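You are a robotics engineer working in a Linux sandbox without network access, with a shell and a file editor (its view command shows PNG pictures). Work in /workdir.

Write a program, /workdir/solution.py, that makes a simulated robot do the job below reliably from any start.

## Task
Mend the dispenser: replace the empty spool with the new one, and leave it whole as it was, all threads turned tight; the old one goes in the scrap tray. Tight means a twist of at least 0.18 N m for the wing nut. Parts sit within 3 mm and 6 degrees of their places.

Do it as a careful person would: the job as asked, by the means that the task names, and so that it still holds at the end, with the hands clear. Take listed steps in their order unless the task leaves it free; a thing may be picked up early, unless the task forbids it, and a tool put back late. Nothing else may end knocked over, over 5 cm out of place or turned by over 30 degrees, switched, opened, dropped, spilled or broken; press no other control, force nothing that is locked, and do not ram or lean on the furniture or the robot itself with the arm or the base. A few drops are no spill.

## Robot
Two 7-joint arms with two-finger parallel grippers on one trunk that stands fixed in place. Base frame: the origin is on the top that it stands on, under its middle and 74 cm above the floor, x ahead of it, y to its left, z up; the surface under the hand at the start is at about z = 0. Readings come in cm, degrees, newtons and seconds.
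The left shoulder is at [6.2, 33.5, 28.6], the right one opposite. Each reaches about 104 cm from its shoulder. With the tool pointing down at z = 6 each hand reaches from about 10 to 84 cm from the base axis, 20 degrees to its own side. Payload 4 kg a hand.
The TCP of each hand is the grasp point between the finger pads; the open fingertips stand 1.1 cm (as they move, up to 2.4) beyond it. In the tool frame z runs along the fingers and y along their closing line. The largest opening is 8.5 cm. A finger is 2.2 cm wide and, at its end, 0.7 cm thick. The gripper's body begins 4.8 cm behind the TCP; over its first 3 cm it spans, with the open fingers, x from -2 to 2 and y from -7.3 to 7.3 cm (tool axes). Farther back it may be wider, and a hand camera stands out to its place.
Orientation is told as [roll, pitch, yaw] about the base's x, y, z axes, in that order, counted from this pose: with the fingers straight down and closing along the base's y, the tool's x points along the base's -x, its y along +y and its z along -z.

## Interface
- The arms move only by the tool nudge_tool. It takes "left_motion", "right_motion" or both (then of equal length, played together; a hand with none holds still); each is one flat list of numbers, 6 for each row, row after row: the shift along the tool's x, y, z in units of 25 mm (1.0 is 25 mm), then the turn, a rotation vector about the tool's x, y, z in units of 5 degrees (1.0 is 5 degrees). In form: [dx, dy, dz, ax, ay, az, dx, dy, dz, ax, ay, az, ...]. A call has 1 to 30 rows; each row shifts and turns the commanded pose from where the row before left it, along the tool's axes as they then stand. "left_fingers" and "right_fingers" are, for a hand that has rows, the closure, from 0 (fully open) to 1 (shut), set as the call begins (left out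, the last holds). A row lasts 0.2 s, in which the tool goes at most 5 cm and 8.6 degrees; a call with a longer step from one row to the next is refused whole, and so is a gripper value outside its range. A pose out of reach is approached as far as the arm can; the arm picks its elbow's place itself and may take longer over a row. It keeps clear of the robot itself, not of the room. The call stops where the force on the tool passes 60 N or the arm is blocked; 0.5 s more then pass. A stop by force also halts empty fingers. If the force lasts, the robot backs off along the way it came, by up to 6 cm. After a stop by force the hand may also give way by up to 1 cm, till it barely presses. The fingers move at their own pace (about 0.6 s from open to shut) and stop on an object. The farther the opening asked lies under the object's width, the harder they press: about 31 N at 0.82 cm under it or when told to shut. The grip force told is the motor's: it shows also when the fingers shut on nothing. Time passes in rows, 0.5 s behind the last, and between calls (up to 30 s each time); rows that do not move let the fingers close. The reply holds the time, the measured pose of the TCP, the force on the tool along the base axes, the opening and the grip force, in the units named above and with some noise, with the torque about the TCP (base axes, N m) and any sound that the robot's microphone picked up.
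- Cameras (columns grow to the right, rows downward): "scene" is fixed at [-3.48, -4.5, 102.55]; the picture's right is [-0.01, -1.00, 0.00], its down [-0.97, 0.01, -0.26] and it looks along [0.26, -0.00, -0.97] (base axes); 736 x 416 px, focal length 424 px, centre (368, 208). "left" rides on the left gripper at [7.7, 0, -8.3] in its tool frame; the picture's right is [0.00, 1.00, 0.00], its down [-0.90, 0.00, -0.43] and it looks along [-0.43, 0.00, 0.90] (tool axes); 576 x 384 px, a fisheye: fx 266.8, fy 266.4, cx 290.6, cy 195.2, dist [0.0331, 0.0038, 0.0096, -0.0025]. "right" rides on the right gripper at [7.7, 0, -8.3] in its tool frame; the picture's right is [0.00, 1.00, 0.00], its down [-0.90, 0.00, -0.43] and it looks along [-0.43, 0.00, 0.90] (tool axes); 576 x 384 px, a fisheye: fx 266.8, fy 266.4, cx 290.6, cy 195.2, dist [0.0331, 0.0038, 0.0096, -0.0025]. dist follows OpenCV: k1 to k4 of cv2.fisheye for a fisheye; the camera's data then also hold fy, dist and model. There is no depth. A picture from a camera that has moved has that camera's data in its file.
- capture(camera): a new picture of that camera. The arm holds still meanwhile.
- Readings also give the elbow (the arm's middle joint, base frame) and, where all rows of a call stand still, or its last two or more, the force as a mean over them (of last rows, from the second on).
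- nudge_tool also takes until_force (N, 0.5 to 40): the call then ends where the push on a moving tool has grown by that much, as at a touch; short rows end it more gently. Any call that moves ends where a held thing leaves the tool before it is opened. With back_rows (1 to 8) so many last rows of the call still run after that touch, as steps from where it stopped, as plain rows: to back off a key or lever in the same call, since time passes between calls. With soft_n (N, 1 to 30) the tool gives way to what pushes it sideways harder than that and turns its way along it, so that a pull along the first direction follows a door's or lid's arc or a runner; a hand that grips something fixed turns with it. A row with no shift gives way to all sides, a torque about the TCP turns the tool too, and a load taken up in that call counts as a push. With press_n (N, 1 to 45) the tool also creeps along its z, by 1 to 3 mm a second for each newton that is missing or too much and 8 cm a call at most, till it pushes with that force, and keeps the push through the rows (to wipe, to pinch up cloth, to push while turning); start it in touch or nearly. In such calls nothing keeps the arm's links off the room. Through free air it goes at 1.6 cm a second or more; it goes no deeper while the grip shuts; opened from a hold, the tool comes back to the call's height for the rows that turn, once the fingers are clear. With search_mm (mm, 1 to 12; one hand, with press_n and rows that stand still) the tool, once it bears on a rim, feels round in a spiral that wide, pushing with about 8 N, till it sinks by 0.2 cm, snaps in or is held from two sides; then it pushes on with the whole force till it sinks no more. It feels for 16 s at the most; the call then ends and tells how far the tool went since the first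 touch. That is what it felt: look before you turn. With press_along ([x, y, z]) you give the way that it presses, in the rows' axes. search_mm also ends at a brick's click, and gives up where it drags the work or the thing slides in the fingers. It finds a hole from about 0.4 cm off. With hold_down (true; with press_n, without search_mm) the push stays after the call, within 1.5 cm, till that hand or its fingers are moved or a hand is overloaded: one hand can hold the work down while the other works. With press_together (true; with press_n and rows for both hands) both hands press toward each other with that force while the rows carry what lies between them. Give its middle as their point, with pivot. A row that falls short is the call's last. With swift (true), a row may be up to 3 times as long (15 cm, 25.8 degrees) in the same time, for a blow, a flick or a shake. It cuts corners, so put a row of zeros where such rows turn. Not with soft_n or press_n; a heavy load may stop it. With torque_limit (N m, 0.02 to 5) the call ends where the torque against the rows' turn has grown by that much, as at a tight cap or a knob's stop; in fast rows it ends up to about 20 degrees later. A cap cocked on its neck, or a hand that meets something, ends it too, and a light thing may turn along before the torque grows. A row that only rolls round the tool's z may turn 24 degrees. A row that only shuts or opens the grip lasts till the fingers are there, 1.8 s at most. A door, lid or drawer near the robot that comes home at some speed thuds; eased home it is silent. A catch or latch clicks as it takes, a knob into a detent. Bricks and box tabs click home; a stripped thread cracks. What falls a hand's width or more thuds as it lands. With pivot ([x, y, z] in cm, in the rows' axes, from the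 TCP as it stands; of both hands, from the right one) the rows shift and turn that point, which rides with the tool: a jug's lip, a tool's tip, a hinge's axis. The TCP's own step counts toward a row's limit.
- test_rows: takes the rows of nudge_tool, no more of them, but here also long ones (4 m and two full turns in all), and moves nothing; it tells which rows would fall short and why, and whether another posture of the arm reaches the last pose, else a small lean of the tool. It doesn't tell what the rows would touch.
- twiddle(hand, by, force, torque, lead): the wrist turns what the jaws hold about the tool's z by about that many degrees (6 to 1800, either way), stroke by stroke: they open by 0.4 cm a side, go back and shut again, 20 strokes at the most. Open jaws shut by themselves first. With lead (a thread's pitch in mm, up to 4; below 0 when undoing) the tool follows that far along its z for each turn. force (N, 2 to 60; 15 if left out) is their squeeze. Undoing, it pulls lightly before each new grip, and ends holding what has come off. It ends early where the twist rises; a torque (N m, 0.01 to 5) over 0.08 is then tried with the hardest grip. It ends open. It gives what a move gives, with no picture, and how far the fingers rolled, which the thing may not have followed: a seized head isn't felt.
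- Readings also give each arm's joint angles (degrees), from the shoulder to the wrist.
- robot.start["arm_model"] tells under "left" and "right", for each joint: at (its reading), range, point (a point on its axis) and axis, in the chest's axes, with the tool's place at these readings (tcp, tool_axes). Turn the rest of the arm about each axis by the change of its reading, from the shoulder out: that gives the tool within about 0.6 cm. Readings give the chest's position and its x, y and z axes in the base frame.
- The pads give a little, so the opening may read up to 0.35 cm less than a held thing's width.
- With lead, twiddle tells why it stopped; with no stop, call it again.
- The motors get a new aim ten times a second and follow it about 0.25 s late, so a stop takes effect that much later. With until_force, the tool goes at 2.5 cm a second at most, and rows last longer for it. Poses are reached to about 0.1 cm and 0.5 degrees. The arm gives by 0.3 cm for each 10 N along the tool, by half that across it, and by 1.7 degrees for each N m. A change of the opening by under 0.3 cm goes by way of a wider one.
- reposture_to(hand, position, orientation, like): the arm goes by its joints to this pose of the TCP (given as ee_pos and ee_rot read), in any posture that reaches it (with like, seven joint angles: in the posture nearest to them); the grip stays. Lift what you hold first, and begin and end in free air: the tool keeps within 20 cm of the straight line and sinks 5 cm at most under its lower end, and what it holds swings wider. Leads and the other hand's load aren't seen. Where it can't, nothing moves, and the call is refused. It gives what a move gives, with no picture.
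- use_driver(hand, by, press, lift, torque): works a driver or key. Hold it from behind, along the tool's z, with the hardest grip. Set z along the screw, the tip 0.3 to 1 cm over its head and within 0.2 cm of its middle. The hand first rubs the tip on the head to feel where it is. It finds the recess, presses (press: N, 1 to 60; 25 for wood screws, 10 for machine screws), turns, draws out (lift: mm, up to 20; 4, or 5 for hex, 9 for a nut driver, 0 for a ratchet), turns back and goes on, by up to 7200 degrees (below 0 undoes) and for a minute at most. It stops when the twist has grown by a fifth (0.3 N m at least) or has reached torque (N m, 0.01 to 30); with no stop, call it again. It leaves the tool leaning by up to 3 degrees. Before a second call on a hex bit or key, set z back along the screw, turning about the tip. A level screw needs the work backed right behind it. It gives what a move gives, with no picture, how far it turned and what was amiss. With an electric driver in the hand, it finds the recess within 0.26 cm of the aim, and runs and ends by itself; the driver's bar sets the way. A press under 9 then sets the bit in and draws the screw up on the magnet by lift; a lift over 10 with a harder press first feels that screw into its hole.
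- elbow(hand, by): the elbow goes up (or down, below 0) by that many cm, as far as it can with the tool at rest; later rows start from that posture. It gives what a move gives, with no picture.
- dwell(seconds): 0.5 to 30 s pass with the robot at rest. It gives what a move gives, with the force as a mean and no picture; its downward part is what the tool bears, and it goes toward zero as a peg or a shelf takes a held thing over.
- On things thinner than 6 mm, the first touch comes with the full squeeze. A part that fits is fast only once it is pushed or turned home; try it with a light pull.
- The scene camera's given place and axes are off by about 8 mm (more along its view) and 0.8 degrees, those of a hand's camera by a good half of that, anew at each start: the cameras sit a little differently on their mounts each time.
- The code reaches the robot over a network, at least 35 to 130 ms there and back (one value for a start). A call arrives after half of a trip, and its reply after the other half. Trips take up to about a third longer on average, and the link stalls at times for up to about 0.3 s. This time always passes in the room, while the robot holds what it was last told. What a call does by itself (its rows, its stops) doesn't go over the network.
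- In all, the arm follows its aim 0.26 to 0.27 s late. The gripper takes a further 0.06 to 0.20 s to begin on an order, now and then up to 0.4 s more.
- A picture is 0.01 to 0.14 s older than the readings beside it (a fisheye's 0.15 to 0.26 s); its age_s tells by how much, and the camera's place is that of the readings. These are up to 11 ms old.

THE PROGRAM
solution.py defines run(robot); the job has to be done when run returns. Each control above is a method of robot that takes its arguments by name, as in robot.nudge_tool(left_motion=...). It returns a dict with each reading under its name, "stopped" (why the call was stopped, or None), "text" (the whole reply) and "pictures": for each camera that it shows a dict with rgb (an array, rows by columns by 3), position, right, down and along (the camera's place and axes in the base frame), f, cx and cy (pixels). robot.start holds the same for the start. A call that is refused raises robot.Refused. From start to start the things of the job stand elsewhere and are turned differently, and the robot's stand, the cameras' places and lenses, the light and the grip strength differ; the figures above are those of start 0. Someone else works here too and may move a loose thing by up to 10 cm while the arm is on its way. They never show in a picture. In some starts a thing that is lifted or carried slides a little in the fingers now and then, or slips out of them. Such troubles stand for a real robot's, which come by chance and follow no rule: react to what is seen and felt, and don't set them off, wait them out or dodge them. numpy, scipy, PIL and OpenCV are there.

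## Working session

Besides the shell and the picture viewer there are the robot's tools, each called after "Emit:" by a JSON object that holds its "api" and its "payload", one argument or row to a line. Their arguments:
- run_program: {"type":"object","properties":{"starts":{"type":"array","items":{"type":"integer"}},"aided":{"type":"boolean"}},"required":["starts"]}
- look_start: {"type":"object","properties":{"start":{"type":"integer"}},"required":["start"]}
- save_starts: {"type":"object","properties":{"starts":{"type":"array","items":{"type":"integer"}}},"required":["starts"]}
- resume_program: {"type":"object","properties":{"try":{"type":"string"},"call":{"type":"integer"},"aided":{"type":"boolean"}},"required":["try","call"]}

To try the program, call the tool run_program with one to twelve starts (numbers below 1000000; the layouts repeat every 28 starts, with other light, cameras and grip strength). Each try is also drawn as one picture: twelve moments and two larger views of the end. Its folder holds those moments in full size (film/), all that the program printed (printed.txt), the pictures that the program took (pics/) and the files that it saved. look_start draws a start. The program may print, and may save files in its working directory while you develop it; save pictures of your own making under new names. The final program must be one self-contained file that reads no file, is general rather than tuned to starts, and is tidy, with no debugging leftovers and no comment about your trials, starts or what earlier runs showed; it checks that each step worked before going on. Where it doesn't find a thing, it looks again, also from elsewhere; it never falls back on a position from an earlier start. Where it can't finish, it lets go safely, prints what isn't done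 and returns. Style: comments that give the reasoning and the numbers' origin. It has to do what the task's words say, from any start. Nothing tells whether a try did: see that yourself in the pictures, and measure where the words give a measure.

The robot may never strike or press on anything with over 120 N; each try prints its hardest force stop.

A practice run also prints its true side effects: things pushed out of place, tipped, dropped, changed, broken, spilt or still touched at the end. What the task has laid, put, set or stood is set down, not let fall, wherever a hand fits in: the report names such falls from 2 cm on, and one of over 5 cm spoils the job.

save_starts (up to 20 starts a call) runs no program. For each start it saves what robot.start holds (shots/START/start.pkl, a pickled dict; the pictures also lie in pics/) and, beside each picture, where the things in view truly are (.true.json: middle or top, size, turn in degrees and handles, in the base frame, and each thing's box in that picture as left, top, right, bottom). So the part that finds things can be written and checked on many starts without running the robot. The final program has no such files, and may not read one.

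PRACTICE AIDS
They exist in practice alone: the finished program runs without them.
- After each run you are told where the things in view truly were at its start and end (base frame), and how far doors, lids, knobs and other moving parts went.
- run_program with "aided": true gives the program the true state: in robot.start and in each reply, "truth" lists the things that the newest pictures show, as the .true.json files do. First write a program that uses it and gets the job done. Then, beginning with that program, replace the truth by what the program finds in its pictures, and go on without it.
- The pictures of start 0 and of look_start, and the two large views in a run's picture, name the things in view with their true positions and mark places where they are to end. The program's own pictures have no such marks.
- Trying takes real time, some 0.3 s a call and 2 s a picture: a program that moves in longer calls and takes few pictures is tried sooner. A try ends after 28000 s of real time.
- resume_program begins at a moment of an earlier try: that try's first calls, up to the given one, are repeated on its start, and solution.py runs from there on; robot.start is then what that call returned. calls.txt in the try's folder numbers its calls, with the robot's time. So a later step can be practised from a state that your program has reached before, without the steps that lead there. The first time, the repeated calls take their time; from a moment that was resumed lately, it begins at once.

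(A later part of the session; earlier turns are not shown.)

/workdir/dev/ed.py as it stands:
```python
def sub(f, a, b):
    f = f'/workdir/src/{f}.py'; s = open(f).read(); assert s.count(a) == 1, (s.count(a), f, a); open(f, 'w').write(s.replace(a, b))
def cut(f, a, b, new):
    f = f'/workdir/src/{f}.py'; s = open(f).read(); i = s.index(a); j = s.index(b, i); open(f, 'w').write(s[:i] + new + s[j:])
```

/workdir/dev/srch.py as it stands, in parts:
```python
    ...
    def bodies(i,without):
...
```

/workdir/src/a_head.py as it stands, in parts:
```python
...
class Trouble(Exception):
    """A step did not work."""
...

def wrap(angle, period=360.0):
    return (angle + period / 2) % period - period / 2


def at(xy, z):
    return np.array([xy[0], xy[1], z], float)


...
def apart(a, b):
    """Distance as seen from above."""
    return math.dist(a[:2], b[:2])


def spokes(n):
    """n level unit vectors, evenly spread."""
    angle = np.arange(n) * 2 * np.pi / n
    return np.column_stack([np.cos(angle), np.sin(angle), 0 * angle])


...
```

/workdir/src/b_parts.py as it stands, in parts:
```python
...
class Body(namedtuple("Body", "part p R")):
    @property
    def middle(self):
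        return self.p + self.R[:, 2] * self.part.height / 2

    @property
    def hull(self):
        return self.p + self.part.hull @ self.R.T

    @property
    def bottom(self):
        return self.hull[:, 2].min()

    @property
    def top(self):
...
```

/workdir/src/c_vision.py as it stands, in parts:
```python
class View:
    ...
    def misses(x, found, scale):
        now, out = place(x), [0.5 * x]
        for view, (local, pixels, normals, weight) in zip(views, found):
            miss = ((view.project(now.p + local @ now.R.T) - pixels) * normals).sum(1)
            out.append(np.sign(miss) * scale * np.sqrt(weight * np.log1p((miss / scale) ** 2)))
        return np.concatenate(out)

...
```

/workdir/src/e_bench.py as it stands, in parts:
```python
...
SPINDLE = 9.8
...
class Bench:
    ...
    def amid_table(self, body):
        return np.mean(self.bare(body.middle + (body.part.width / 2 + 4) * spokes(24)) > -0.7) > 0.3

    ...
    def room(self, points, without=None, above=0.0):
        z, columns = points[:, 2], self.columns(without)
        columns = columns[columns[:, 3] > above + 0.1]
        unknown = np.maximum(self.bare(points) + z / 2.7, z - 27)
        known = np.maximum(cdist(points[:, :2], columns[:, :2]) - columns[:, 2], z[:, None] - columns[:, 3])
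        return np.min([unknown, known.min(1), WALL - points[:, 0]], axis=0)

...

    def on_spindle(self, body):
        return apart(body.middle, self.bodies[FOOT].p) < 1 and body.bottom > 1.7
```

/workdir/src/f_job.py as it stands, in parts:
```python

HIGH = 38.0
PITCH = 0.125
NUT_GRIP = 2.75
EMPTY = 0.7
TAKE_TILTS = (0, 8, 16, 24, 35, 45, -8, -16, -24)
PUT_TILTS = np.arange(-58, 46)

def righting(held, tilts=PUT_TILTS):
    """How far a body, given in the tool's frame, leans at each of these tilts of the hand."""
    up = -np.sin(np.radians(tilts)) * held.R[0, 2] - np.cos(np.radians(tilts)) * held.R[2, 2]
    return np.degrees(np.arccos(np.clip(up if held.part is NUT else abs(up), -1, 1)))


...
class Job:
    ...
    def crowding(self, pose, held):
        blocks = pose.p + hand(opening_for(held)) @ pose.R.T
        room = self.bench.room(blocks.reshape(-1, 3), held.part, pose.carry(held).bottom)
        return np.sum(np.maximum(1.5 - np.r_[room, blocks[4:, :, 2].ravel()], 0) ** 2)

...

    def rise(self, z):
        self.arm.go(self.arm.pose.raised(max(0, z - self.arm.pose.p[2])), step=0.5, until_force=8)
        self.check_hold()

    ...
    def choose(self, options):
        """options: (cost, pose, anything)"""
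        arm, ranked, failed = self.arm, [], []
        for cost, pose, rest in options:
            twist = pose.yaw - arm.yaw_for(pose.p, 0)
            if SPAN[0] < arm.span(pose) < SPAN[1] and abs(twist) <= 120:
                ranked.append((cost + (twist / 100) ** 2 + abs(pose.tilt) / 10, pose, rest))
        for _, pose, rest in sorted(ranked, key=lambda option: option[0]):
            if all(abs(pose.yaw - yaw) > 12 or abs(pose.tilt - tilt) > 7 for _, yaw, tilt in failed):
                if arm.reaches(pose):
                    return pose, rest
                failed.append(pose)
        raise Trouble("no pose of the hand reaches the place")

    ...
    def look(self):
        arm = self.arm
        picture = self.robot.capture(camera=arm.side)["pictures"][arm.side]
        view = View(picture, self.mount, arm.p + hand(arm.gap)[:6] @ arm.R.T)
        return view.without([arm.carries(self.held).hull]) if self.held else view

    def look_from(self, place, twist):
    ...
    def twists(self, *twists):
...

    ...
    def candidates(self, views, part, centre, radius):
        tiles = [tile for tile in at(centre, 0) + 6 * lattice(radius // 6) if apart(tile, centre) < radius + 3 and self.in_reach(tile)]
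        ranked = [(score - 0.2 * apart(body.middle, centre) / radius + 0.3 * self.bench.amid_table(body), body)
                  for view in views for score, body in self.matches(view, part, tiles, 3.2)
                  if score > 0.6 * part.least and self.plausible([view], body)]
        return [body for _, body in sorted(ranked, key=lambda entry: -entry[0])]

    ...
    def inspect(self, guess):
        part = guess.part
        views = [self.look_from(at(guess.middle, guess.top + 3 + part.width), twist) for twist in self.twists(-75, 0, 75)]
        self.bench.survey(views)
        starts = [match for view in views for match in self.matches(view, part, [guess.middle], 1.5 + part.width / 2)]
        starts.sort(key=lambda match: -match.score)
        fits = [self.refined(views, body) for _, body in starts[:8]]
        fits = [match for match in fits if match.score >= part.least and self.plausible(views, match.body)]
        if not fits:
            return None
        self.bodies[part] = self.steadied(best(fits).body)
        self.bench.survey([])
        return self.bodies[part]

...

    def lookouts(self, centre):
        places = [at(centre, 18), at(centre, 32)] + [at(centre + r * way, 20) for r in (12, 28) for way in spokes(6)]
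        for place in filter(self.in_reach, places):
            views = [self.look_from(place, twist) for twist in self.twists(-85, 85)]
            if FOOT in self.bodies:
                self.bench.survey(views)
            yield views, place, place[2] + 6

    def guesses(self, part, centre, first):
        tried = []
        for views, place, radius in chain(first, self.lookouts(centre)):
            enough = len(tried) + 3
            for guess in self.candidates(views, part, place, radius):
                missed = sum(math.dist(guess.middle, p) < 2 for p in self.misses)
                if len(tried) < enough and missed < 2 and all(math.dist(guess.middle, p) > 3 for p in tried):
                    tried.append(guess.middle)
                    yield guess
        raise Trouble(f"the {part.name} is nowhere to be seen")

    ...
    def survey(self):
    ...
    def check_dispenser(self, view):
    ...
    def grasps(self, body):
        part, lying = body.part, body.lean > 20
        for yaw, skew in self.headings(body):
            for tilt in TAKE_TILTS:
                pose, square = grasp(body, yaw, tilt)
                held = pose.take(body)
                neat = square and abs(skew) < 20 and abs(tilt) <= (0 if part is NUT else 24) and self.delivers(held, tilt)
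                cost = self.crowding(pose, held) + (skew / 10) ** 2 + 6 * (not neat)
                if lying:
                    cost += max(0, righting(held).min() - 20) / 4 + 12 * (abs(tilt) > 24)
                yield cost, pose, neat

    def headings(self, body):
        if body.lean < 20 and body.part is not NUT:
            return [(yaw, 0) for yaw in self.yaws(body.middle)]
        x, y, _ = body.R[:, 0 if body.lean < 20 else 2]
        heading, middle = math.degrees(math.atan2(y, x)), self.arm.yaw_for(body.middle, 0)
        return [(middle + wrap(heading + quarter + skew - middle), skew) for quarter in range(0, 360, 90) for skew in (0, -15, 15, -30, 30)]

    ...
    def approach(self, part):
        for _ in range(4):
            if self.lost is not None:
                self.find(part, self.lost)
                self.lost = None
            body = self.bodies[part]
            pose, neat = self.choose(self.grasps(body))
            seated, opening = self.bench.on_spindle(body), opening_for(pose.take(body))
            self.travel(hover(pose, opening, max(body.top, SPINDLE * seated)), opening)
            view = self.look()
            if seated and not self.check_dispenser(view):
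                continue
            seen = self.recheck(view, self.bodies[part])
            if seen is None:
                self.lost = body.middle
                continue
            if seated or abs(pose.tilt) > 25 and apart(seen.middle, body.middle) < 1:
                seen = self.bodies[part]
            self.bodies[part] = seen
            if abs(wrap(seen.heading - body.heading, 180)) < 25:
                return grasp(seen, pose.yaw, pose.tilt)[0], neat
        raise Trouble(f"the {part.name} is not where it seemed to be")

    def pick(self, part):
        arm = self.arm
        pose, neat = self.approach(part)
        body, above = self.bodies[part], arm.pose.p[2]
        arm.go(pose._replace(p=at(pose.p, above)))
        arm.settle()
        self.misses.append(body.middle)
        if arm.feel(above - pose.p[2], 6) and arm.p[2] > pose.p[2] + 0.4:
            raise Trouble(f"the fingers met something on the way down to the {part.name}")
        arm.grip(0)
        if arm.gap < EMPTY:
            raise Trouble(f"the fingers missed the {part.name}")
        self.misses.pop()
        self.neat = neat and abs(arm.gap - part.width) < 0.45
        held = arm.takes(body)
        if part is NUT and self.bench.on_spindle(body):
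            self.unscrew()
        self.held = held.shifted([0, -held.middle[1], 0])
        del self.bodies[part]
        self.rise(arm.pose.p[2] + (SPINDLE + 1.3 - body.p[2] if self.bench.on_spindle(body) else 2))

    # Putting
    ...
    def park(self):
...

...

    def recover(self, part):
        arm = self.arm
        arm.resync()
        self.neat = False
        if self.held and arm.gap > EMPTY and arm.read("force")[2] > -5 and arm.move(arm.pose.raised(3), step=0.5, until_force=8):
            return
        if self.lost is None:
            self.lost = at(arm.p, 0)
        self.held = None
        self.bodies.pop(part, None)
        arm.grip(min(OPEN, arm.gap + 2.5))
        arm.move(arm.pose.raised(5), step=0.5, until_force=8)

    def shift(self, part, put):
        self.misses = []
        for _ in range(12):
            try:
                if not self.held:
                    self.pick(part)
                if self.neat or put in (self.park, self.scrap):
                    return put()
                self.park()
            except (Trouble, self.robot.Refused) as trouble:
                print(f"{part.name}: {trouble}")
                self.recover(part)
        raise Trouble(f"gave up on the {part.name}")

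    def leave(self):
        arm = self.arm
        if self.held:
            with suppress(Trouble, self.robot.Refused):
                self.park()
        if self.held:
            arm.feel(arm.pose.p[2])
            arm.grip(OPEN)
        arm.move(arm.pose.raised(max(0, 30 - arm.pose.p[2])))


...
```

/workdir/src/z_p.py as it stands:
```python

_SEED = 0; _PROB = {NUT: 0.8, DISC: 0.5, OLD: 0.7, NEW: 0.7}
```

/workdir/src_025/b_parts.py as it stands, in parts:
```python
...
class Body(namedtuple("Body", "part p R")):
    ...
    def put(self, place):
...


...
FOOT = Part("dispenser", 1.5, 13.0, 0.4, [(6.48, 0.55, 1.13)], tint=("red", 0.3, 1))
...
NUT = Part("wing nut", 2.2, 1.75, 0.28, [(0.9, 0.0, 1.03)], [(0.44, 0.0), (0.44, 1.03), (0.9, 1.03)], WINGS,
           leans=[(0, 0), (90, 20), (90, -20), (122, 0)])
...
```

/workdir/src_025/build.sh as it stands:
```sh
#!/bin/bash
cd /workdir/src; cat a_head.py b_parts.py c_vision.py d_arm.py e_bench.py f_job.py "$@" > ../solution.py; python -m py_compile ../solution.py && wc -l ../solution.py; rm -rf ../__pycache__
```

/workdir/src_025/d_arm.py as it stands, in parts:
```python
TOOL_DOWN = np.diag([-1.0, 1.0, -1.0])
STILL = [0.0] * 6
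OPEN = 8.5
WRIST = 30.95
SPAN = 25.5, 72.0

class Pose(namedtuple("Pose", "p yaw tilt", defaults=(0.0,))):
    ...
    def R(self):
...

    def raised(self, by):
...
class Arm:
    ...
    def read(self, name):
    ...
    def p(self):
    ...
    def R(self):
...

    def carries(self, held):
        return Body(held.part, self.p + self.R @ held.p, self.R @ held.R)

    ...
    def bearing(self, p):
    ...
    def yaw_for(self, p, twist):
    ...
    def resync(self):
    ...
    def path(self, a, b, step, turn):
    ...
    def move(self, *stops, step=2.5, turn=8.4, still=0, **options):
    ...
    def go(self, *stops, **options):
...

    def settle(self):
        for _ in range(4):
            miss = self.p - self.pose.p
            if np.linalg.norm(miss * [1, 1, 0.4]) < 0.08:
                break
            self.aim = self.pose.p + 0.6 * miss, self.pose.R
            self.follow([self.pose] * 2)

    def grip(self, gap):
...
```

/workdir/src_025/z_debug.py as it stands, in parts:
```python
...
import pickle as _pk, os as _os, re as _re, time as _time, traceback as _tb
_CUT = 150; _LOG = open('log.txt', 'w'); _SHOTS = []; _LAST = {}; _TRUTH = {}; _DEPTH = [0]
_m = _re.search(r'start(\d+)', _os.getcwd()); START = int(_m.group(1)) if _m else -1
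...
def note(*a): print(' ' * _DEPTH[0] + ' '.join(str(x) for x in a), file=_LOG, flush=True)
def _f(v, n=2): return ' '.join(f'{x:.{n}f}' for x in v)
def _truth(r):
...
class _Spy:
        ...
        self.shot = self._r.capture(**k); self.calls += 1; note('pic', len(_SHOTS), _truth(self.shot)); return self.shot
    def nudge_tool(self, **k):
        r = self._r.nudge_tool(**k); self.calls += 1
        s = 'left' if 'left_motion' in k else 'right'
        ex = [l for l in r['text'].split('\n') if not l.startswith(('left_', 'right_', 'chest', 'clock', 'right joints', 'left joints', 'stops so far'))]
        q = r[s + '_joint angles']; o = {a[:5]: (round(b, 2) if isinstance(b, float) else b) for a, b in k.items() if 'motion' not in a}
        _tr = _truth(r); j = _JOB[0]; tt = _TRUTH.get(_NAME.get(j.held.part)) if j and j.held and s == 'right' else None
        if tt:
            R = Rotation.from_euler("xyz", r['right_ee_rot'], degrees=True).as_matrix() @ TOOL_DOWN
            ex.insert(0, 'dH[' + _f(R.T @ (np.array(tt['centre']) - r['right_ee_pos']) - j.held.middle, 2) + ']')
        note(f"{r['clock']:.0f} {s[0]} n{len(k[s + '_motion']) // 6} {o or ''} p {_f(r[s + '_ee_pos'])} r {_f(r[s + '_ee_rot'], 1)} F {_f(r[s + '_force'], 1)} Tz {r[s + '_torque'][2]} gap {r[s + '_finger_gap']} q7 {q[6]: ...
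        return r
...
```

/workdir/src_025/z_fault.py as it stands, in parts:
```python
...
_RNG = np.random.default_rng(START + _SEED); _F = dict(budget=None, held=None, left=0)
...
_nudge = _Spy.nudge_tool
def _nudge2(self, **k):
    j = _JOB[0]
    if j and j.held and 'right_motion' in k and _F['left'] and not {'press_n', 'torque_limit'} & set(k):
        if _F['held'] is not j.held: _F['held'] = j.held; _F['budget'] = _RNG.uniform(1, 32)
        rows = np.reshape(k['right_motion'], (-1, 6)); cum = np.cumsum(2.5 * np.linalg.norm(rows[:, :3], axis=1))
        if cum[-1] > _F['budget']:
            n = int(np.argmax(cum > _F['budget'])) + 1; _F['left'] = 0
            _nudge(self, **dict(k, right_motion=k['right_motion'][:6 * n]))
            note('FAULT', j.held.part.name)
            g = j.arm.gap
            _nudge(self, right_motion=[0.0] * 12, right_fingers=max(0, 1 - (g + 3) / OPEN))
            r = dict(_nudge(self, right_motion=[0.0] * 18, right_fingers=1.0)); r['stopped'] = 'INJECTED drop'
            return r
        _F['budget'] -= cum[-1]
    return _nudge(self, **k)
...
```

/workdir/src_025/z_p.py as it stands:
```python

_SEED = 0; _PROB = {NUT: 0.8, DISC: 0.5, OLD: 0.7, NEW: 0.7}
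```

View /tmp/m.png

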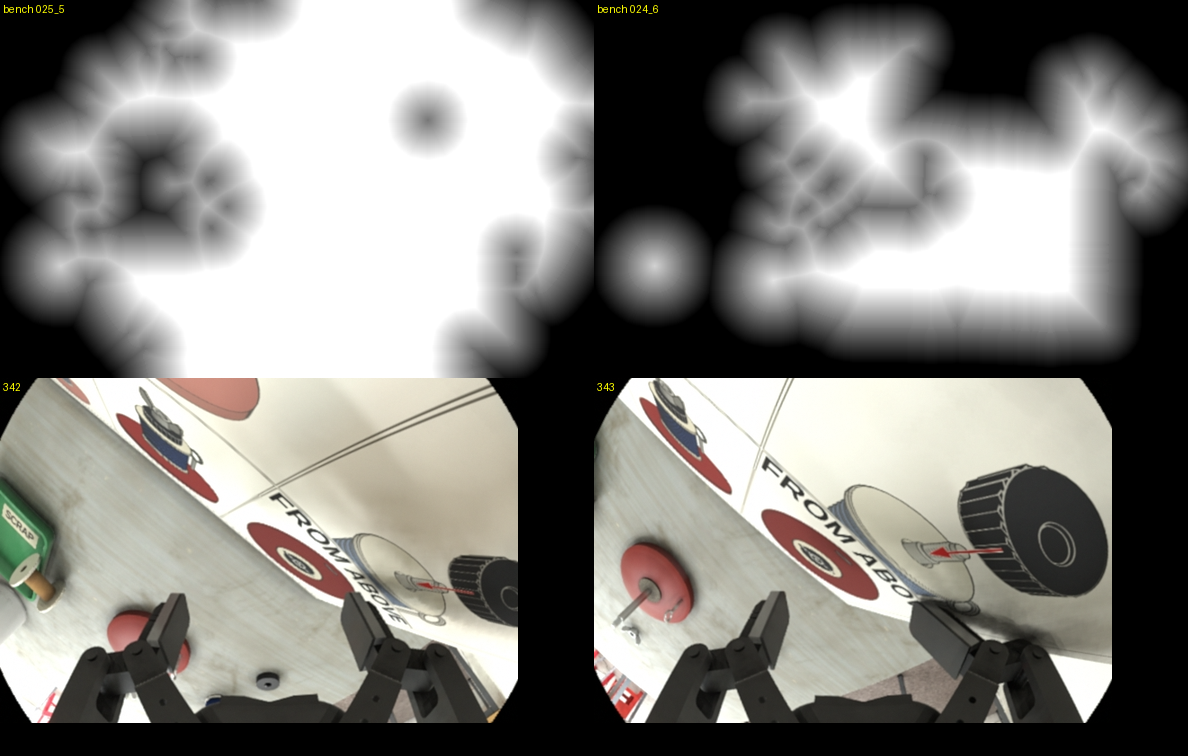

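```bash
cd /workdir; python - <<'E'
import sys; sys.path.insert(0,'dev')
from ed import *
sub('a_head','''def wrap(angle''','''class Missing(Trouble):
    """A whole search did not bring a thing into view."""


def wrap(angle''')
sub('d_arm','STILL = [0.0] * 6\n','')
sub('d_arm','    def carries(self, held):','''    @property
    def wound(self):
        joints = self.read("joint angles")
        return abs(joints[0] - self.bearing(self.p)) > 70 or abs(joints[4]) > 45 or joints[5] < 20

    def carries(self, held):''')
sub('d_arm','    def settle(self):','''    def unwind(self):
        if not self.wound:
            return
        self.move(self.pose.raised(max(0, HIGH - self.pose.p[2])))
        if self.p[2] > 30:
            with suppress(self.robot.Refused):
                self.reading = self.robot.reposture_to(
                    hand=self.side, position=self.p.tolist(), orientation=[0, 0, wrap(self.yaw_for(self.p, 0))],
                    like=[self.bearing(self.p), 10, 0, 90, 0, 80, 0])
            self.resync()

    def settle(self):''')
sub('d_arm','OPEN = 8.5\n','OPEN = 8.5\nHIGH = 38.0\n')
sub('f_job','HIGH = 38.0\n','')
sub('f_job','np.arange(-58, 46)','np.arange(-66, 46)')
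sub('f_job','''        return np.sum(np.maximum(1.5 - np.r_[room, blocks[4:, :, 2].ravel()], 0) ** 2)''',
'''        return np.sum(np.maximum(1.5 - np.r_[room, blocks[4:, :, 2].ravel()], 0) ** 2) + 100 * max(0, 0.2 - room.min())''')
sub('f_job','< SPAN[1] and abs(twist) <= 120:','< SPAN[1]:')
sub('f_job','''        ranked = [(score - 0.2 * apart(body.middle, centre) / radius + 0.3 * self.bench.amid_table(body), body)
''','''        ranked = [(score - 0.2 * apart(body.middle, centre) / radius + 0.3 * self.bench.amid_table(body) - 0.2 * self.bench.perched(body), body)
''')
sub('e_bench','    def on_spindle(self','''    def perched(self, body):
        return body.bottom > 3 and not self.on_spindle(body)

    def on_spindle(self''')
sub('f_job','''        part = guess.part
        views = [self.look_from(at(guess.middle, guess.top + 3 + part.width), twist) for twist in self.twists(-75, 0, 75)]
        self.bench.survey(views)
''','''        part = guess.part
        self.arm.unwind()
        views = [self.look_from(at(guess.middle, guess.top + 3 + part.width), twist) for twist in self.twists(-75, 0, 75)]
''')
sub('f_job','        self.bench.survey([])\n','        self.bench.survey(views)\n')
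cut('f_job','    def lookouts(','    def guesses','''    def lookouts(self, centre):
        middle = self.bodies[FOOT].p if FOOT in self.bodies else centre
        places = [at(centre, 18), at(middle, 32)] + [at(middle + 24 * way, 24) for way in spokes(6)]
        for place in filter(self.in_reach, places):
            self.arm.unwind()
            yield [self.look_from(place, twist) for twist in self.twists(-85, 85)], place, place[2] + 6

''')
sub('f_job','for p in self.misses)\n                if len(tried) < enough and missed < 2','for p, _ in self.misses)\n                if len(tried) < enough and missed < 3')
sub('f_job','raise Trouble(f"the {part.name} is nowhere','raise Missing(f"the {part.name} is nowhere')
sub('f_job','''                if lying:
                    cost += max(0, righting(held).min() - 20) / 4 + 12 * (abs(tilt) > 24)
''','''                if lying:
                    cost += min(max(0, righting(held).min() - 20) / 2, 18) + 8 * (abs(tilt) > 24)
                cost += 20 * sum(math.dist(p, body.middle) < 2 and abs(wrap(yaw - failed)) < 25 for p, failed in self.misses)
''')
sub('f_job','body.R[:, 0 if body.lean < 20 else 2]','body.R[:, 0 if body.part is NUT else 2]')
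sub('f_job','''            view = self.look()
            if seated and not self.check_dispenser(view):''','''            if body.lean > 20:
                return pose, neat
            view = self.look()
            if seated and not self.check_dispenser(view):''')
sub('f_job','self.misses.append(body.middle)','self.misses.append((body.middle, pose.yaw))')
sub('f_job','''        self.rise(arm.pose.p[2] + (SPINDLE + 1.3 - body.p[2] if self.bench.on_spindle(body) else 2))
''','''        out = at(body.middle - self.bodies[FOOT].p, 0)
        if self.bench.on_spindle(body):
            self.rise(arm.pose.p[2] + SPINDLE + 1.3 - body.p[2])
        else:
            self.rise(arm.pose.p[2] + 2, 2 * out / np.linalg.norm(out) * (np.linalg.norm(out) < 6))
''')
sub('f_job','''    def rise(self, z):
        self.arm.go(self.arm.pose.raised(max(0, z - self.arm.pose.p[2])), step=0.5, until_force=8)
''','''    def rise(self, z, aside=0):
        pose = self.arm.pose
        self.arm.go(pose._replace(p=at(pose.p, max(z, pose.p[2])) + aside), step=0.5, until_force=8)
''')
cut('f_job','    def recover(','    def leave','''    def recover(self, part):
        arm = self.arm
        arm.resync()
        self.neat = False
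        free = self.held and arm.gap > EMPTY and arm.read("force")[2] > -5
        if not (free and arm.move(arm.pose.raised(3), step=0.5, until_force=8)):
            if self.lost is None:
                self.lost = at(arm.p, 0)
            self.held = None
            self.bodies.pop(part, None)
            if arm.gap > 0.15:
                arm.grip(min(OPEN, arm.gap + 2.5))
            arm.move(arm.pose.raised(5), step=0.5, until_force=8)
        arm.unwind()

    def shift(self, part, put):
        self.misses = []
        for _ in range(12):
            try:
                if not self.held:
                    self.pick(part)
                if self.neat or put in (self.park, self.scrap):
                    return put()
                self.park()
            except Missing:
                raise
            except (Trouble, self.robot.Refused) as trouble:
                print(f"{part.name}: {trouble}")
                self.recover(part)
        raise Trouble(f"gave up on the {part.name}")

''')
sub('z_debug','''    def nudge_tool(self, **k):
''','''    def reposture_to(self, **k):
        r = self._r.reposture_to(**k); note('REPOSTURE', _f(r['right_joint angles'], 0), _truth(r), r['stopped'] or ''); return r
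    def nudge_tool(self, **k):
        if self.calls > 800 or _time.time() - _T0 > 3300: print('CAPPED'); raise SystemExit
''')
sub('z_debug','_CUT = 150;','_T0 = _time.time(); _CUT = 150;')
sub('z_debug',"q7 {q[6]:.0f} el {_f(r[s + '_elbow'], 0)}","q {_f(q[::2], 0)} el {_f(r[s + '_elbow'], 0)}")
E
grep -n "lean" src/f_job.py | cut -c1-150
```

```text
11:    """How far a body, given in the tool's frame, leans at each of these tilts of the hand."""
22:    lying = body.lean > 20
167:                    for lean in part.leans:
168:                        match = sweep(views[floor], resting(part, at(tile, floor), lean), half)
190:        if body.lean < 20 or body.part is NUT:
209:        if body.lean > 90 and body.part is not NUT:
211:        if body.lean > 12:
293:        part, lying = body.part, body.lean > 20
306:        if body.lean < 20 and body.part is not NUT:
326:            if body.lean > 20:
370:        for tilt, lean in zip(tilts, righting(self.held, tilts)):
373:                yield lean / 2 + self.crowding(pose, self.held), pose, None
398:        self.neat = self.neat and body.lean < 1
```

```bash
cd /workdir; python - <<'E'
import sys; sys.path.insert(0,'dev')
from ed import *
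sub('f_job','''            if self.lost is None:
                self.lost = at(arm.p, 0)
            self.held = None
            self.bodies.pop(part, None)
''','''            if self.lost is None:
                self.lost = self.bodies[part].middle if part in self.bodies else arm.p
            self.held = None
            self.bodies.pop(part, None)
''')
sub('z_fault',"            g = j.arm.gap\n","""            g = j.arm.gap
            if j.held.part is NUT and abs(j.arm.pose.tilt) < 10 and _RNG.random() < 0.7:
                sg = _RNG.choice([-1.6, 1.6]); _nudge(self, right_motion=[0, 0, -1.2, 0, 0, 0] * 2 + [0, 0, 0, 0, float(sg), 0] * 5)
""")
E
echo "
_SEED = 100; _PROB = {NUT: 0.7, DISC: 0.3, OLD: 0.4, NEW: 0.6}" > src/z_p.py; src/build.sh z_debug.py z_p.py z_fault.py
```

```text
1321 ../solution.py
```

Emit:
{"api": "run_program", "payload": {
  "starts": [1,12,15,26,0,22,24,27,4,5,6,10],
  "aided": true
}}

```text
start 1: the program ran to its end; ended at 676 s after 298 calls; force stops 0; side effects: none; picture: runs/028_start1/film.png
truly, at the start (base frame, cm): dispenser foot middle [27.3, -52.7, 4.9], turned -127.0 degrees; spool middle [7.9, -66.4, 2.9], turned 134.0 degrees; brake disc middle [27.3, -52.7, 8.5], turned -127.0 degrees; wing nut middle [27.3, -52.7, 10.2], turned -127.0 degrees; empty spool middle [27.3, -52.7, 5.0], turned -127.0 degrees; scrap tray top [23.5, -28.0, 0.4], turned -90.0 degrees; leaflet middle [48.7, -44.8, 13.3], turned -89.0 degrees; stock carton middle [55.5, 15.0, 5.0], turned -93.0 degrees; case lid middle [36.5, 13.0, 2.5], turned -88.0 degrees; two-hole stopper middle [29.5, -3.5, 0.7], turned -55.0 degrees
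truly, at the end (base frame, cm): dispenser foot middle [27.2, -52.8, 4.9], turned -128.0 degrees; spool middle [27.3, -52.8, 5.0], turned 174.0 degrees; brake disc middle [27.3, -52.8, 8.5], turned -115.0 degrees; wing nut middle [27.2, -52.8, 10.2], turned -110.0 degrees; empty spool middle [23.7, -27.7, 3.3], turned -68.0 degrees; scrap tray top [23.5, -28.0, 0.4], turned -90.0 degrees; leaflet middle [48.7, -44.8, 13.3], turned -89.0 degrees; case lid middle [36.5, 13.0, 2.5], turned -88.0 degrees; scrap tray middle [23.5, -28.0, 1.3], turned -90.0 degrees; sample case middle [20.5, 13.0, 1.1], turned -90.0 degrees; two-hole stopper middle [29.5, -3.5, 0.7], turned -55.0 degrees; stock carton middle [55.5, 15.0, 5.0], turned -93.0 degrees; ball stopper middle [16.5, -4.0, 1.1], turned -90.0 degrees; strap buckle middle [23.0, -10.5, 0.7], turned -30.0 degrees; wheel stopper middle [16.5, 29.5, 0.7], turned 60.0 degrees
new spool: INJECTED drop
The dispenser is mended.

start 12: the program ran to its end; ended at 666 s after 298 calls; force stops 0; side effects: none; picture: runs/028_start12/film.png
truly, at the start (base frame, cm): dispenser foot middle [34.4, -14.0, 4.9], turned -86.0 degrees; spool middle [20.9, -19.5, 2.9], turned -90.0 degrees; brake disc middle [34.4, -14.0, 8.5], turned -86.0 degrees; wing nut middle [34.4, -14.0, 10.2], turned -86.0 degrees; empty spool middle [34.4, -14.0, 5.0], turned -86.0 degrees; scrap tray top [33.5, 12.0, 0.4], turned -90.0 degrees; leaflet middle [56.3, -14.6, 13.3], turned -85.0 degrees; scrap tray middle [33.5, 12.0, 1.3], turned -90.0 degrees; strap buckle middle [33.0, 29.5, 0.7], turned -30.0 degrees
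truly, at the end (base frame, cm): dispenser foot middle [34.3, -13.9, 4.9], turned -86.0 degrees; spool middle [34.2, -13.9, 5.0], turned -98.0 degrees; brake disc middle [34.3, -13.9, 8.5], turned -147.0 degrees; wing nut middle [34.3, -13.9, 10.2], turned -45.0 degrees; empty spool middle [33.6, 12.3, 3.3], turned -57.0 degrees; scrap tray top [33.5, 12.0, 0.4], turned -90.0 degrees; leaflet middle [56.3, -14.6, 13.3], turned -85.0 degrees; case lid middle [46.5, 53.0, 2.5], turned -88.0 degrees; sample case middle [30.5, 53.0, 1.1], turned -90.0 degrees; scrap tray middle [33.5, 12.0, 1.3], turned -90.0 degrees; two-hole stopper middle [39.5, 36.5, 0.7], turned -55.0 degrees; ball stopper middle [26.5, 36.0, 1.1], turned -90.0 degrees; strap buckle middle [33.0, 29.5, 0.7], turned -30.0 degrees; wheel stopper middle [26.5, 69.5, 0.7], turned 60.0 degrees; stock carton middle [65.5, 55.0, 5.0], turned -93.0 degrees
empty spool: INJECTED drop
brake disc: INJECTED drop
The dispenser is mended.

start 15: the program ran to its end; ended at 788 s after 335 calls; force stops 0; side effects: none; picture: runs/028_start15/film.png
truly, at the start (base frame, cm): dispenser foot middle [22.8, -47.5, 4.9], turned -132.0 degrees; spool middle [13.4, -63.2, 2.9], turned -151.0 degrees; brake disc middle [22.8, -47.5, 8.5], turned -132.0 degrees; wing nut middle [22.8, -47.5, 10.2], turned -132.0 degrees; empty spool middle [22.8, -47.5, 5.0], turned -132.0 degrees; scrap tray top [23.5, -28.0, 0.4], turned -90.0 degrees; leaflet middle [49.4, -45.8, 13.3], turned -96.0 degrees; stock carton middle [55.5, 15.0, 5.0], turned -93.0 degrees; case lid middle [36.5, 13.0, 2.5], turned -88.0 degrees; two-hole stopper middle [29.5, -3.5, 0.7], turned -55.0 degrees; scrap tray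 middle [23.5, -28.0, 1.3], turned -90.0 degrees
truly, at the end (base frame, cm): dispenser foot middle [22.8, -47.5, 4.9], turned -134.0 degrees; spool middle [22.8, -47.4, 5.0], turned -116.0 degrees; brake disc middle [22.7, -47.5, 8.5], turned -134.0 degrees; wing nut middle [22.8, -47.5, 10.2], turned -119.0 degrees; empty spool middle [23.7, -27.8, 3.3], turned -74.0 degrees; scrap tray top [23.5, -28.0, 0.4], turned -90.0 degrees; leaflet middle [49.4, -45.8, 13.3], turned -96.0 degrees; scrap tray middle [23.5, -28.0, 1.3], turned -90.0 degrees; case lid middle [36.5, 13.0, 2.5], turned -88.0 degrees; sample case middle [20.5, 13.0, 1.1], turned -90.0 degrees; two-hole stopper middle [29.5, -3.5, 0.7], turned -55.0 degrees; stock carton middle [55.5, 15.0, 5.0], turned -93.0 degrees; ball stopper middle [16.5, -4.0, 1.1], turned -90.0 degrees; strap buckle middle [23.0, -10.5, 0.7], turned -30.0 degrees; wheel stopper middle [16.5, 29.5, 0.7], turned 60.0 degrees
brake disc: INJECTED drop
wing nut: INJECTED drop
The dispenser is mended.

start 26: the program ran to its end; ended at 1105 s after 408 calls; force stops 0; side effects: none; picture: runs/028_start26/film.png
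truly, at the start (base frame, cm): dispenser foot middle [28.9, -56.7, 4.9], turned -55.0 degrees; spool middle [11.5, -74.0, 2.9], turned 124.0 degrees; brake disc middle [28.9, -56.7, 8.5], turned -55.0 degrees; wing nut middle [28.9, -56.7, 10.2], turned -55.0 degrees; empty spool middle [28.9, -56.7, 5.0], turned -55.0 degrees; scrap tray top [28.5, -38.0, 0.4], turned -90.0 degrees; case lid middle [41.5, 3.0, 2.5], turned -88.0 degrees; stock carton middle [60.5, 5.0, 5.0], turned -93.0 degrees; two-hole stopper middle [34.5, -13.5, 0.7], turned -55.0 degrees; sample case middle [25.5, 3.0, 1.1], turned -90.0 degrees; strap buckle middle [28.0, -20.5, 0.7], turned -30.0 degrees; ball stopper middle [21.5, -14.0, 1.1], turned -90.0 degrees
truly, at the end (base frame, cm): dispenser foot middle [28.9, -56.7, 4.9], turned -55.0 degrees; spool middle [28.9, -56.7, 5.0], turned -170.0 degrees; brake disc middle [28.8, -56.7, 8.5], turned -48.0 degrees; wing nut middle [28.9, -56.7, 10.2], turned 61.0 degrees; empty spool middle [28.2, -37.7, 3.3], turned -42.0 degrees; scrap tray top [28.5, -38.0, 0.4], turned -90.0 degrees; leaflet middle [50.8, -50.4, 13.3], turned -88.0 degrees; scrap tray middle [28.5, -38.0, 1.3], turned -90.0 degrees; sample case middle [25.5, 3.0, 1.1], turned -90.0 degrees; case lid middle [41.5, 3.0, 2.5], turned -88.0 degrees; wheel stopper middle [21.5, 19.5, 0.7], turned 60.0 degrees; ball stopper middle [21.5, -14.0, 1.1], turned -90.0 degrees; two-hole stopper middle [34.5, -13.5, 0.7], turned -55.0 degrees
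empty spool: INJECTED drop
wing nut: INJECTED drop
The dispenser is mended.

start 0: the program ran to its end; ended at 651 s after 286 calls; force stops 0; side effects: none; picture: runs/028_start0/film.png
truly, at the start (base frame, cm): dispenser foot middle [26.6, -6.3, 4.9], turned -65.0 degrees; spool middle [12.0, -19.1, 2.9], turned -33.0 degrees; brake disc middle [26.6, -6.3, 8.5], turned -65.0 degrees; wing nut middle [26.6, -6.3, 10.2], turned -65.0 degrees; empty spool middle [26.6, -6.3, 5.0], turned -65.0 degrees; scrap tray top [28.5, 17.0, 0.4], turned -90.0 degrees; leaflet middle [51.1, -11.2, 13.3], turned -79.0 degrees; scrap tray middle [28.5, 17.0, 1.3], turned -90.0 degrees; strap buckle middle [28.0, 34.5, 0.7], turned -30.0 degrees
truly, at the end (base frame, cm): dispenser foot middle [26.4, -6.5, 4.9], turned -65.0 degrees; spool middle [26.5, -6.5, 5.0], turned -48.0 degrees; brake disc middle [26.5, -6.6, 8.5], turned -64.0 degrees; wing nut middle [26.4, -6.5, 10.2], turned -16.0 degrees; empty spool middle [28.7, 17.4, 3.3], turned -48.0 degrees; scrap tray top [28.5, 17.0, 0.4], turned -90.0 degrees; leaflet middle [51.1, -11.2, 13.3], turned -79.0 degrees; case lid middle [41.5, 58.0, 2.5], turned -88.0 degrees; scrap tray middle [28.5, 17.0, 1.3], turned -90.0 degrees; sample case middle [25.5, 58.0, 1.1], turned -90.0 degrees; two-hole stopper middle [34.5, 41.5, 0.7], turned -55.0 degrees; ball stopper middle [21.5, 41.0, 1.1], turned -90.0 degrees; strap buckle middle [28.0, 34.5, 0.7], turned -30.0 degrees; stock carton middle [60.5, 60.0, 5.0], turned -93.0 degrees; wheel stopper middle [21.5, 74.5, 0.7], turned 60.0 degrees
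empty spool: INJECTED drop
The dispenser is mended.

start 22: the program ran to its end; ended at 663 s after 294 calls; force stops 0; side effects: none; picture: runs/028_start22/film.png
truly, at the start (base frame, cm): dispenser foot middle [37.6, -16.3, 4.9], turned -112.0 degrees; spool middle [21.6, -16.7, 2.9], turned -102.0 degrees; brake disc middle [37.6, -16.3, 8.5], turned -112.0 degrees; wing nut middle [37.6, -16.3, 10.2], turned -112.0 degrees; empty spool middle [37.6, -16.3, 5.0], turned -112.0 degrees; scrap tray top [33.5, 12.0, 0.4], turned -90.0 degrees; leaflet middle [59.7, -13.5, 13.3], turned -93.0 degrees; scrap tray middle [33.5, 12.0, 1.3], turned -90.0 degrees
truly, at the end (base frame, cm): dispenser foot middle [37.6, -16.3, 4.9], turned -112.0 degrees; spool middle [37.6, -16.3, 5.0], turned -119.0 degrees; brake disc middle [37.7, -16.3, 8.5], turned 172.0 degrees; wing nut middle [37.6, -16.3, 10.2], turned -36.0 degrees; empty spool middle [33.6, 12.2, 3.3], turned -91.0 degrees; scrap tray top [33.5, 12.0, 0.4], turned -90.0 degrees; leaflet middle [59.7, -13.5, 13.3], turned -93.0 degrees; case lid middle [46.5, 53.0, 2.5], turned -88.0 degrees; sample case middle [30.5, 53.0, 1.1], turned -90.0 degrees; two-hole stopper middle [39.5, 36.5, 0.7], turned -55.0 degrees; ball stopper middle [26.5, 36.0, 1.1], turned -90.0 degrees; scrap tray middle [33.5, 12.0, 1.3], turned -90.0 degrees; strap buckle middle [33.0, 29.5, 0.7], turned -30.0 degrees; wheel stopper middle [26.5, 69.5, 0.7], turned 60.0 degrees; stock carton middle [65.5, 55.0, 5.0], turned -93.0 degrees
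brake disc: INJECTED drop
empty spool: INJECTED drop
The dispenser is mended.

start 24: the program ran to its end; ended at 574 s after 269 calls; force stops 0; side effects: none; picture: runs/028_start24/film.png
truly, at the start (base frame, cm): dispenser foot middle [17.2, -55.8, 4.9], turned -84.0 degrees; spool middle [31.9, -75.1, 2.9], turned 28.0 degrees; brake disc middle [17.2, -55.8, 8.5], turned -84.0 degrees; wing nut middle [17.2, -55.8, 10.2], turned -84.0 degrees; empty spool middle [17.2, -55.8, 5.0], turned -84.0 degrees; scrap tray top [23.5, -33.0, 0.4], turned -90.0 degrees; stock carton middle [55.5, 10.0, 5.0], turned -93.0 degrees; case lid middle [36.5, 8.0, 2.5], turned -88.0 degrees; two-hole stopper middle [29.5, -8.5, 0.7], turned -55.0 degrees; sample case middle [20.5, 8.0, 1.1], turned -90.0 degrees; strap buckle middle [23.0, -15.5, 0.7], turned -30.0 degrees
truly, at the end (base frame, cm): dispenser foot middle [17.2, -55.8, 4.9], turned -84.0 degrees; spool middle [17.1, -55.8, 5.0], turned 42.0 degrees; brake disc middle [17.1, -55.8, 8.5], turned -83.0 degrees; wing nut middle [17.2, -55.8, 10.2], turned 47.0 degrees; empty spool middle [23.7, -32.7, 3.3], turned -38.0 degrees; scrap tray top [23.5, -33.0, 0.4], turned -90.0 degrees; case lid middle [36.5, 8.0, 2.5], turned -88.0 degrees; sample case middle [20.5, 8.0, 1.1], turned -90.0 degrees; scrap tray middle [23.5, -33.0, 1.3], turned -90.0 degrees; leaflet middle [48.1, -44.9, 13.3], turned -100.0 degrees; two-hole stopper middle [29.5, -8.5, 0.7], turned -55.0 degrees; ball stopper middle [16.5, -9.0, 1.1], turned -90.0 degrees; strap buckle middle [23.0, -15.5, 0.7], turned -30.0 degrees; wheel stopper middle [16.5, 24.5, 0.7], turned 60.0 degrees; stock carton middle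 [55.5, 10.0, 5.0], turned -93.0 degrees
The dispenser is mended.

start 27: the program ran to its end; ended at 931 s after 268 calls; force stops 0; side effects: none; picture: runs/028_start27/film.png
truly, at the start (base frame, cm): dispenser foot middle [31.7, -48.3, 4.9], turned -109.0 degrees; spool middle [34.2, -66.3, 2.9], turned -139.0 degrees; brake disc middle [31.7, -48.3, 8.5], turned -109.0 degrees; wing nut middle [31.7, -48.3, 10.2], turned -109.0 degrees; empty spool middle [31.7, -48.3, 5.0], turned -109.0 degrees; scrap tray top [28.5, -23.0, 0.4], turned -90.0 degrees; leaflet middle [55.8, -49.3, 13.3], turned -92.0 degrees; two-hole stopper middle [34.5, 1.5, 0.7], turned -55.0 degrees; strap buckle middle [28.0, -5.5, 0.7], turned -30.0 degrees; case lid middle [41.5, 18.0, 2.5], turned -88.0 degrees; scrap tray middle [28.5, -23.0, 1.3], turned -90.0 degrees
truly, at the end (base frame, cm): dispenser foot middle [31.7, -48.2, 4.9], turned -108.0 degrees; spool middle [34.2, -66.3, 2.9], turned -139.0 degrees; brake disc middle [31.7, -48.2, 8.5], turned -108.0 degrees; wing nut middle [29.7, -52.9, 2.9], turned 51.0 degrees; empty spool middle [31.7, -48.2, 5.0], turned -108.0 degrees; scrap tray top [28.5, -23.0, 0.4], turned -90.0 degrees; leaflet middle [55.8, -49.3, 13.3], turned -92.0 degrees; stock carton middle [59.5, 47.0, 6.0], turned -88.0 degrees; case lid middle [41.5, 18.0, 2.5], turned -88.0 degrees; stock carton middle [60.5, 20.0, 5.0], turned -93.0 degrees; wheel stopper middle [21.5, 34.5, 0.7], turned 60.0 degrees; sample case middle [25.5, 18.0, 1.1], turned -90.0 degrees
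wing nut: INJECTED drop
Stopped: the wing nut is nowhere to be seen. Not done: take the wing nut off; take the brake disc off; put the empty spool in the scrap tray; put the new spool on; put the brake disc back; screw the wing nut on and tighten it

start 4: the program ran to its end; ended at 754 s after 348 calls; force stops 0; side effects: none; picture: runs/028_start4/film.png
truly, at the start (base frame, cm): dispenser foot middle [24.8, 2.8, 4.9], turned -123.0 degrees; spool middle [29.7, -13.2, 2.9], turned 98.0 degrees; brake disc middle [24.8, 2.8, 8.5], turned -123.0 degrees; wing nut middle [24.8, 2.8, 10.2], turned -123.0 degrees; empty spool middle [24.8, 2.8, 5.0], turned -123.0 degrees; scrap tray top [33.5, 22.0, 0.4], turned -90.0 degrees; leaflet middle [60.9, 0.1, 13.3], turned -86.0 degrees; strap buckle middle [33.0, 39.5, 0.7], turned -30.0 degrees; scrap tray middle [33.5, 22.0, 1.3], turned -90.0 degrees; two-hole stopper middle [39.5, 46.5, 0.7], turned -55.0 degrees; ball stopper middle [26.5, 46.0, 1.1], turned -90.0 degrees
truly, at the end (base frame, cm): dispenser foot middle [24.8, 2.7, 4.9], turned -124.0 degrees; spool middle [24.7, 2.8, 5.0], turned -60.0 degrees; brake disc middle [24.8, 2.8, 8.5], turned -120.0 degrees; wing nut middle [24.8, 2.7, 10.2], turned -10.0 degrees; empty spool middle [33.7, 22.2, 3.3], turned -153.0 degrees; scrap tray top [33.5, 22.0, 0.4], turned -90.0 degrees; scrap tray middle [33.5, 22.0, 1.3], turned -90.0 degrees; sample case middle [30.5, 63.0, 1.1], turned -90.0 degrees; ball stopper middle [26.5, 46.0, 1.1], turned -90.0 degrees; case lid middle [46.5, 63.0, 2.5], turned -88.0 degrees; two-hole stopper middle [39.5, 46.5, 0.7], turned -55.0 degrees; leaflet middle [60.9, 0.1, 13.3], turned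 -86.0 degrees; wheel stopper middle [26.5, 79.5, 0.7], turned 60.0 degrees; strap buckle middle [33.0, 39.5, 0.7], turned -30.0 degrees
empty spool: INJECTED drop
new spool: stopped in row 9 (right hand): the held thing left the tool; the commanded pose is now the measured one
new spool: INJECTED drop
The dispenser is mended.

start 5: the program ran to its end; ended at 842 s after 366 calls; force stops 0; side effects: none; picture: runs/028_start5/film.png
truly, at the start (base frame, cm): dispenser foot middle [23.3, -58.6, 4.9], turned -139.0 degrees; spool middle [18.3, -75.7, 2.9], turned 116.0 degrees; brake disc middle [23.3, -58.6, 8.5], turned -139.0 degrees; wing nut middle [23.3, -58.6, 10.2], turned -139.0 degrees; empty spool middle [23.3, -58.6, 5.0], turned -139.0 degrees; scrap tray top [23.5, -33.0, 0.4], turned -90.0 degrees; stock carton middle [55.5, 10.0, 5.0], turned -93.0 degrees; case lid middle [36.5, 8.0, 2.5], turned -88.0 degrees; two-hole stopper middle [29.5, -8.5, 0.7], turned -55.0 degrees; leaflet middle [46.6, -48.6, 13.3], turned -87.0 degrees; strap buckle middle [23.0, -15.5, 0.7], turned -30.0 degrees
truly, at the end (base frame, cm): dispenser foot middle [23.3, -58.7, 4.9], turned -139.0 degrees; spool middle [23.4, -58.6, 5.0], turned 133.0 degrees; brake disc middle [23.4, -58.6, 8.5], turned -129.0 degrees; wing nut middle [23.3, -58.7, 10.2], turned 57.0 degrees; empty spool middle [23.6, -32.7, 3.3], turned -72.0 degrees; scrap tray top [23.5, -33.0, 0.4], turned -90.0 degrees; leaflet middle [46.6, -48.6, 13.3], turned -87.0 degrees; case lid middle [36.5, 8.0, 2.5], turned -88.0 degrees; sample case middle [20.5, 8.0, 1.1], turned -90.0 degrees; scrap tray middle [23.5, -33.0, 1.3], turned -90.0 degrees; two-hole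 stopper middle [29.5, -8.5, 0.7], turned -55.0 degrees; ball stopper middle [16.5, -9.0, 1.1], turned -90.0 degrees; strap buckle middle [23.0, -15.5, 0.7], turned -30.0 degrees; wheel stopper middle [16.5, 24.5, 0.7], turned 60.0 degrees; stock carton middle [55.5, 10.0, 5.0], turned -93.0 degrees
brake disc: INJECTED drop
empty spool: INJECTED drop
wing nut: INJECTED drop
wing nut: stopped in row 10 (right hand): the held thing left the tool; the commanded pose is now the measured one
The dispenser is mended.

start 6: the program ran to its end; ended at 889 s after 391 calls; force stops 0; side effects: none; picture: runs/028_start6/film.png
truly, at the start (base frame, cm): dispenser foot middle [21.9, -52.1, 4.9], turned -61.0 degrees; spool middle [26.3, -80.2, 2.9], turned 171.0 degrees; brake disc middle [21.9, -52.1, 8.5], turned -61.0 degrees; wing nut middle [21.9, -52.1, 10.2], turned -61.0 degrees; empty spool middle [21.9, -52.1, 5.0], turned -61.0 degrees; scrap tray top [28.5, -33.0, 0.4], turned -90.0 degrees; leaflet middle [53.8, -57.7, 13.3], turned -95.0 degrees; case lid middle [41.5, 8.0, 2.5], turned -88.0 degrees; two-hole stopper middle [34.5, -8.5, 0.7], turned -55.0 degrees; stock carton middle [60.5, 10.0, 5.0], turned -93.0 degrees; strap buckle middle [28.0, -15.5, 0.7], turned -30.0 degrees; ball stopper middle [21.5, -9.0, 1.1], turned -90.0 degrees; sample case middle [25.5, 8.0, 1.1], turned -90.0 degrees
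truly, at the end (base frame, cm): dispenser foot middle [21.9, -52.1, 4.9], turned -61.0 degrees; spool middle [21.9, -52.2, 5.0], turned -140.0 degrees; brake disc middle [21.9, -52.1, 8.5], turned 98.0 degrees; wing nut middle [21.9, -52.1, 10.2], turned -122.0 degrees; empty spool middle [28.7, -33.3, 3.3], turned -41.0 degrees; scrap tray top [28.5, -33.0, 0.4], turned -90.0 degrees; scrap tray middle [28.5, -33.0, 1.3], turned -90.0 degrees; sample case middle [25.5, 8.0, 1.1], turned -90.0 degrees; case lid middle [41.5, 8.0, 2.5], turned -88.0 degrees; leaflet middle [53.8, -57.7, 13.3], turned -95.0 degrees; ball stopper middle [21.5, -9.0, 1.1], turned -90.0 degrees; two-hole stopper middle [34.5, -8.5, 0.7], turned -55.0 degrees; wheel stopper middle [21.5, 24.5, 0.7], turned 60.0 degrees; strap buckle middle [28.0, -15.5, 0.7], turned -30.0 degrees
brake disc: INJECTED drop
brake disc: INJECTED drop
wing nut: INJECTED drop
The dispenser is mended.

start 10: the program ran to its end; ended at 736 s after 318 calls; force stops 0; side effects: none; picture: runs/028_start10/film.png
truly, at the start (base frame, cm): dispenser foot middle [34.6, -44.4, 4.9], turned -78.0 degrees; spool middle [24.1, -60.6, 2.9], turned 101.0 degrees; brake disc middle [34.6, -44.4, 8.5], turned -78.0 degrees; wing nut middle [34.6, -44.4, 10.2], turned -78.0 degrees; empty spool middle [34.6, -44.4, 5.0], turned -78.0 degrees; scrap tray top [28.5, -28.0, 0.4], turned -90.0 degrees; leaflet middle [56.0, -52.6, 13.3], turned -90.0 degrees; scrap tray middle [28.5, -28.0, 1.3], turned -90.0 degrees; case lid middle [41.5, 13.0, 2.5], turned -88.0 degrees; two-hole stopper middle [34.5, -3.5, 0.7], turned -55.0 degrees; stock carton middle [60.5, 15.0, 5.0], turned -93.0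 degrees; strap buckle middle [28.0, -10.5, 0.7], turned -30.0 degrees; sample case middle [25.5, 13.0, 1.1], turned -90.0 degrees; ball stopper middle [21.5, -4.0, 1.1], turned -90.0 degrees
truly, at the end (base frame, cm): dispenser foot middle [34.6, -44.4, 4.9], turned -77.0 degrees; spool middle [34.5, -44.4, 5.0], turned 134.0 degrees; brake disc middle [34.5, -44.3, 8.5], turned -79.0 degrees; wing nut middle [34.6, -44.4, 10.2], turned 78.0 degrees; empty spool middle [28.8, -28.3, 3.3], turned -44.0 degrees; scrap tray top [28.5, -28.0, 0.4], turned -90.0 degrees; leaflet middle [56.5, -52.7, 13.3], turned -92.0 degrees; scrap tray middle [28.5, -28.0, 1.3], turned -90.0 degrees; case lid middle [41.5, 13.0, 2.5], turned -88.0 degrees; sample case middle [25.5, 13.0, 1.1], turned -90.0 degrees; stock carton middle [60.5, 15.0, 5.0], turned -93.0 degrees; two-hole stopper middle [34.5, -3.5, 0.7], turned -55.0 degrees; wheel stopper middle [21.5, 29.5, 0.7], turned 60.0 degrees; ball stopper middle [21.5, -4.0, 1.1], turned -90.0 degrees
new spool: INJECTED drop
wing nut: the wing nut slipped out
wing nut: the fingers met something on the way down to the wing nut
The dispenser is mended.
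```

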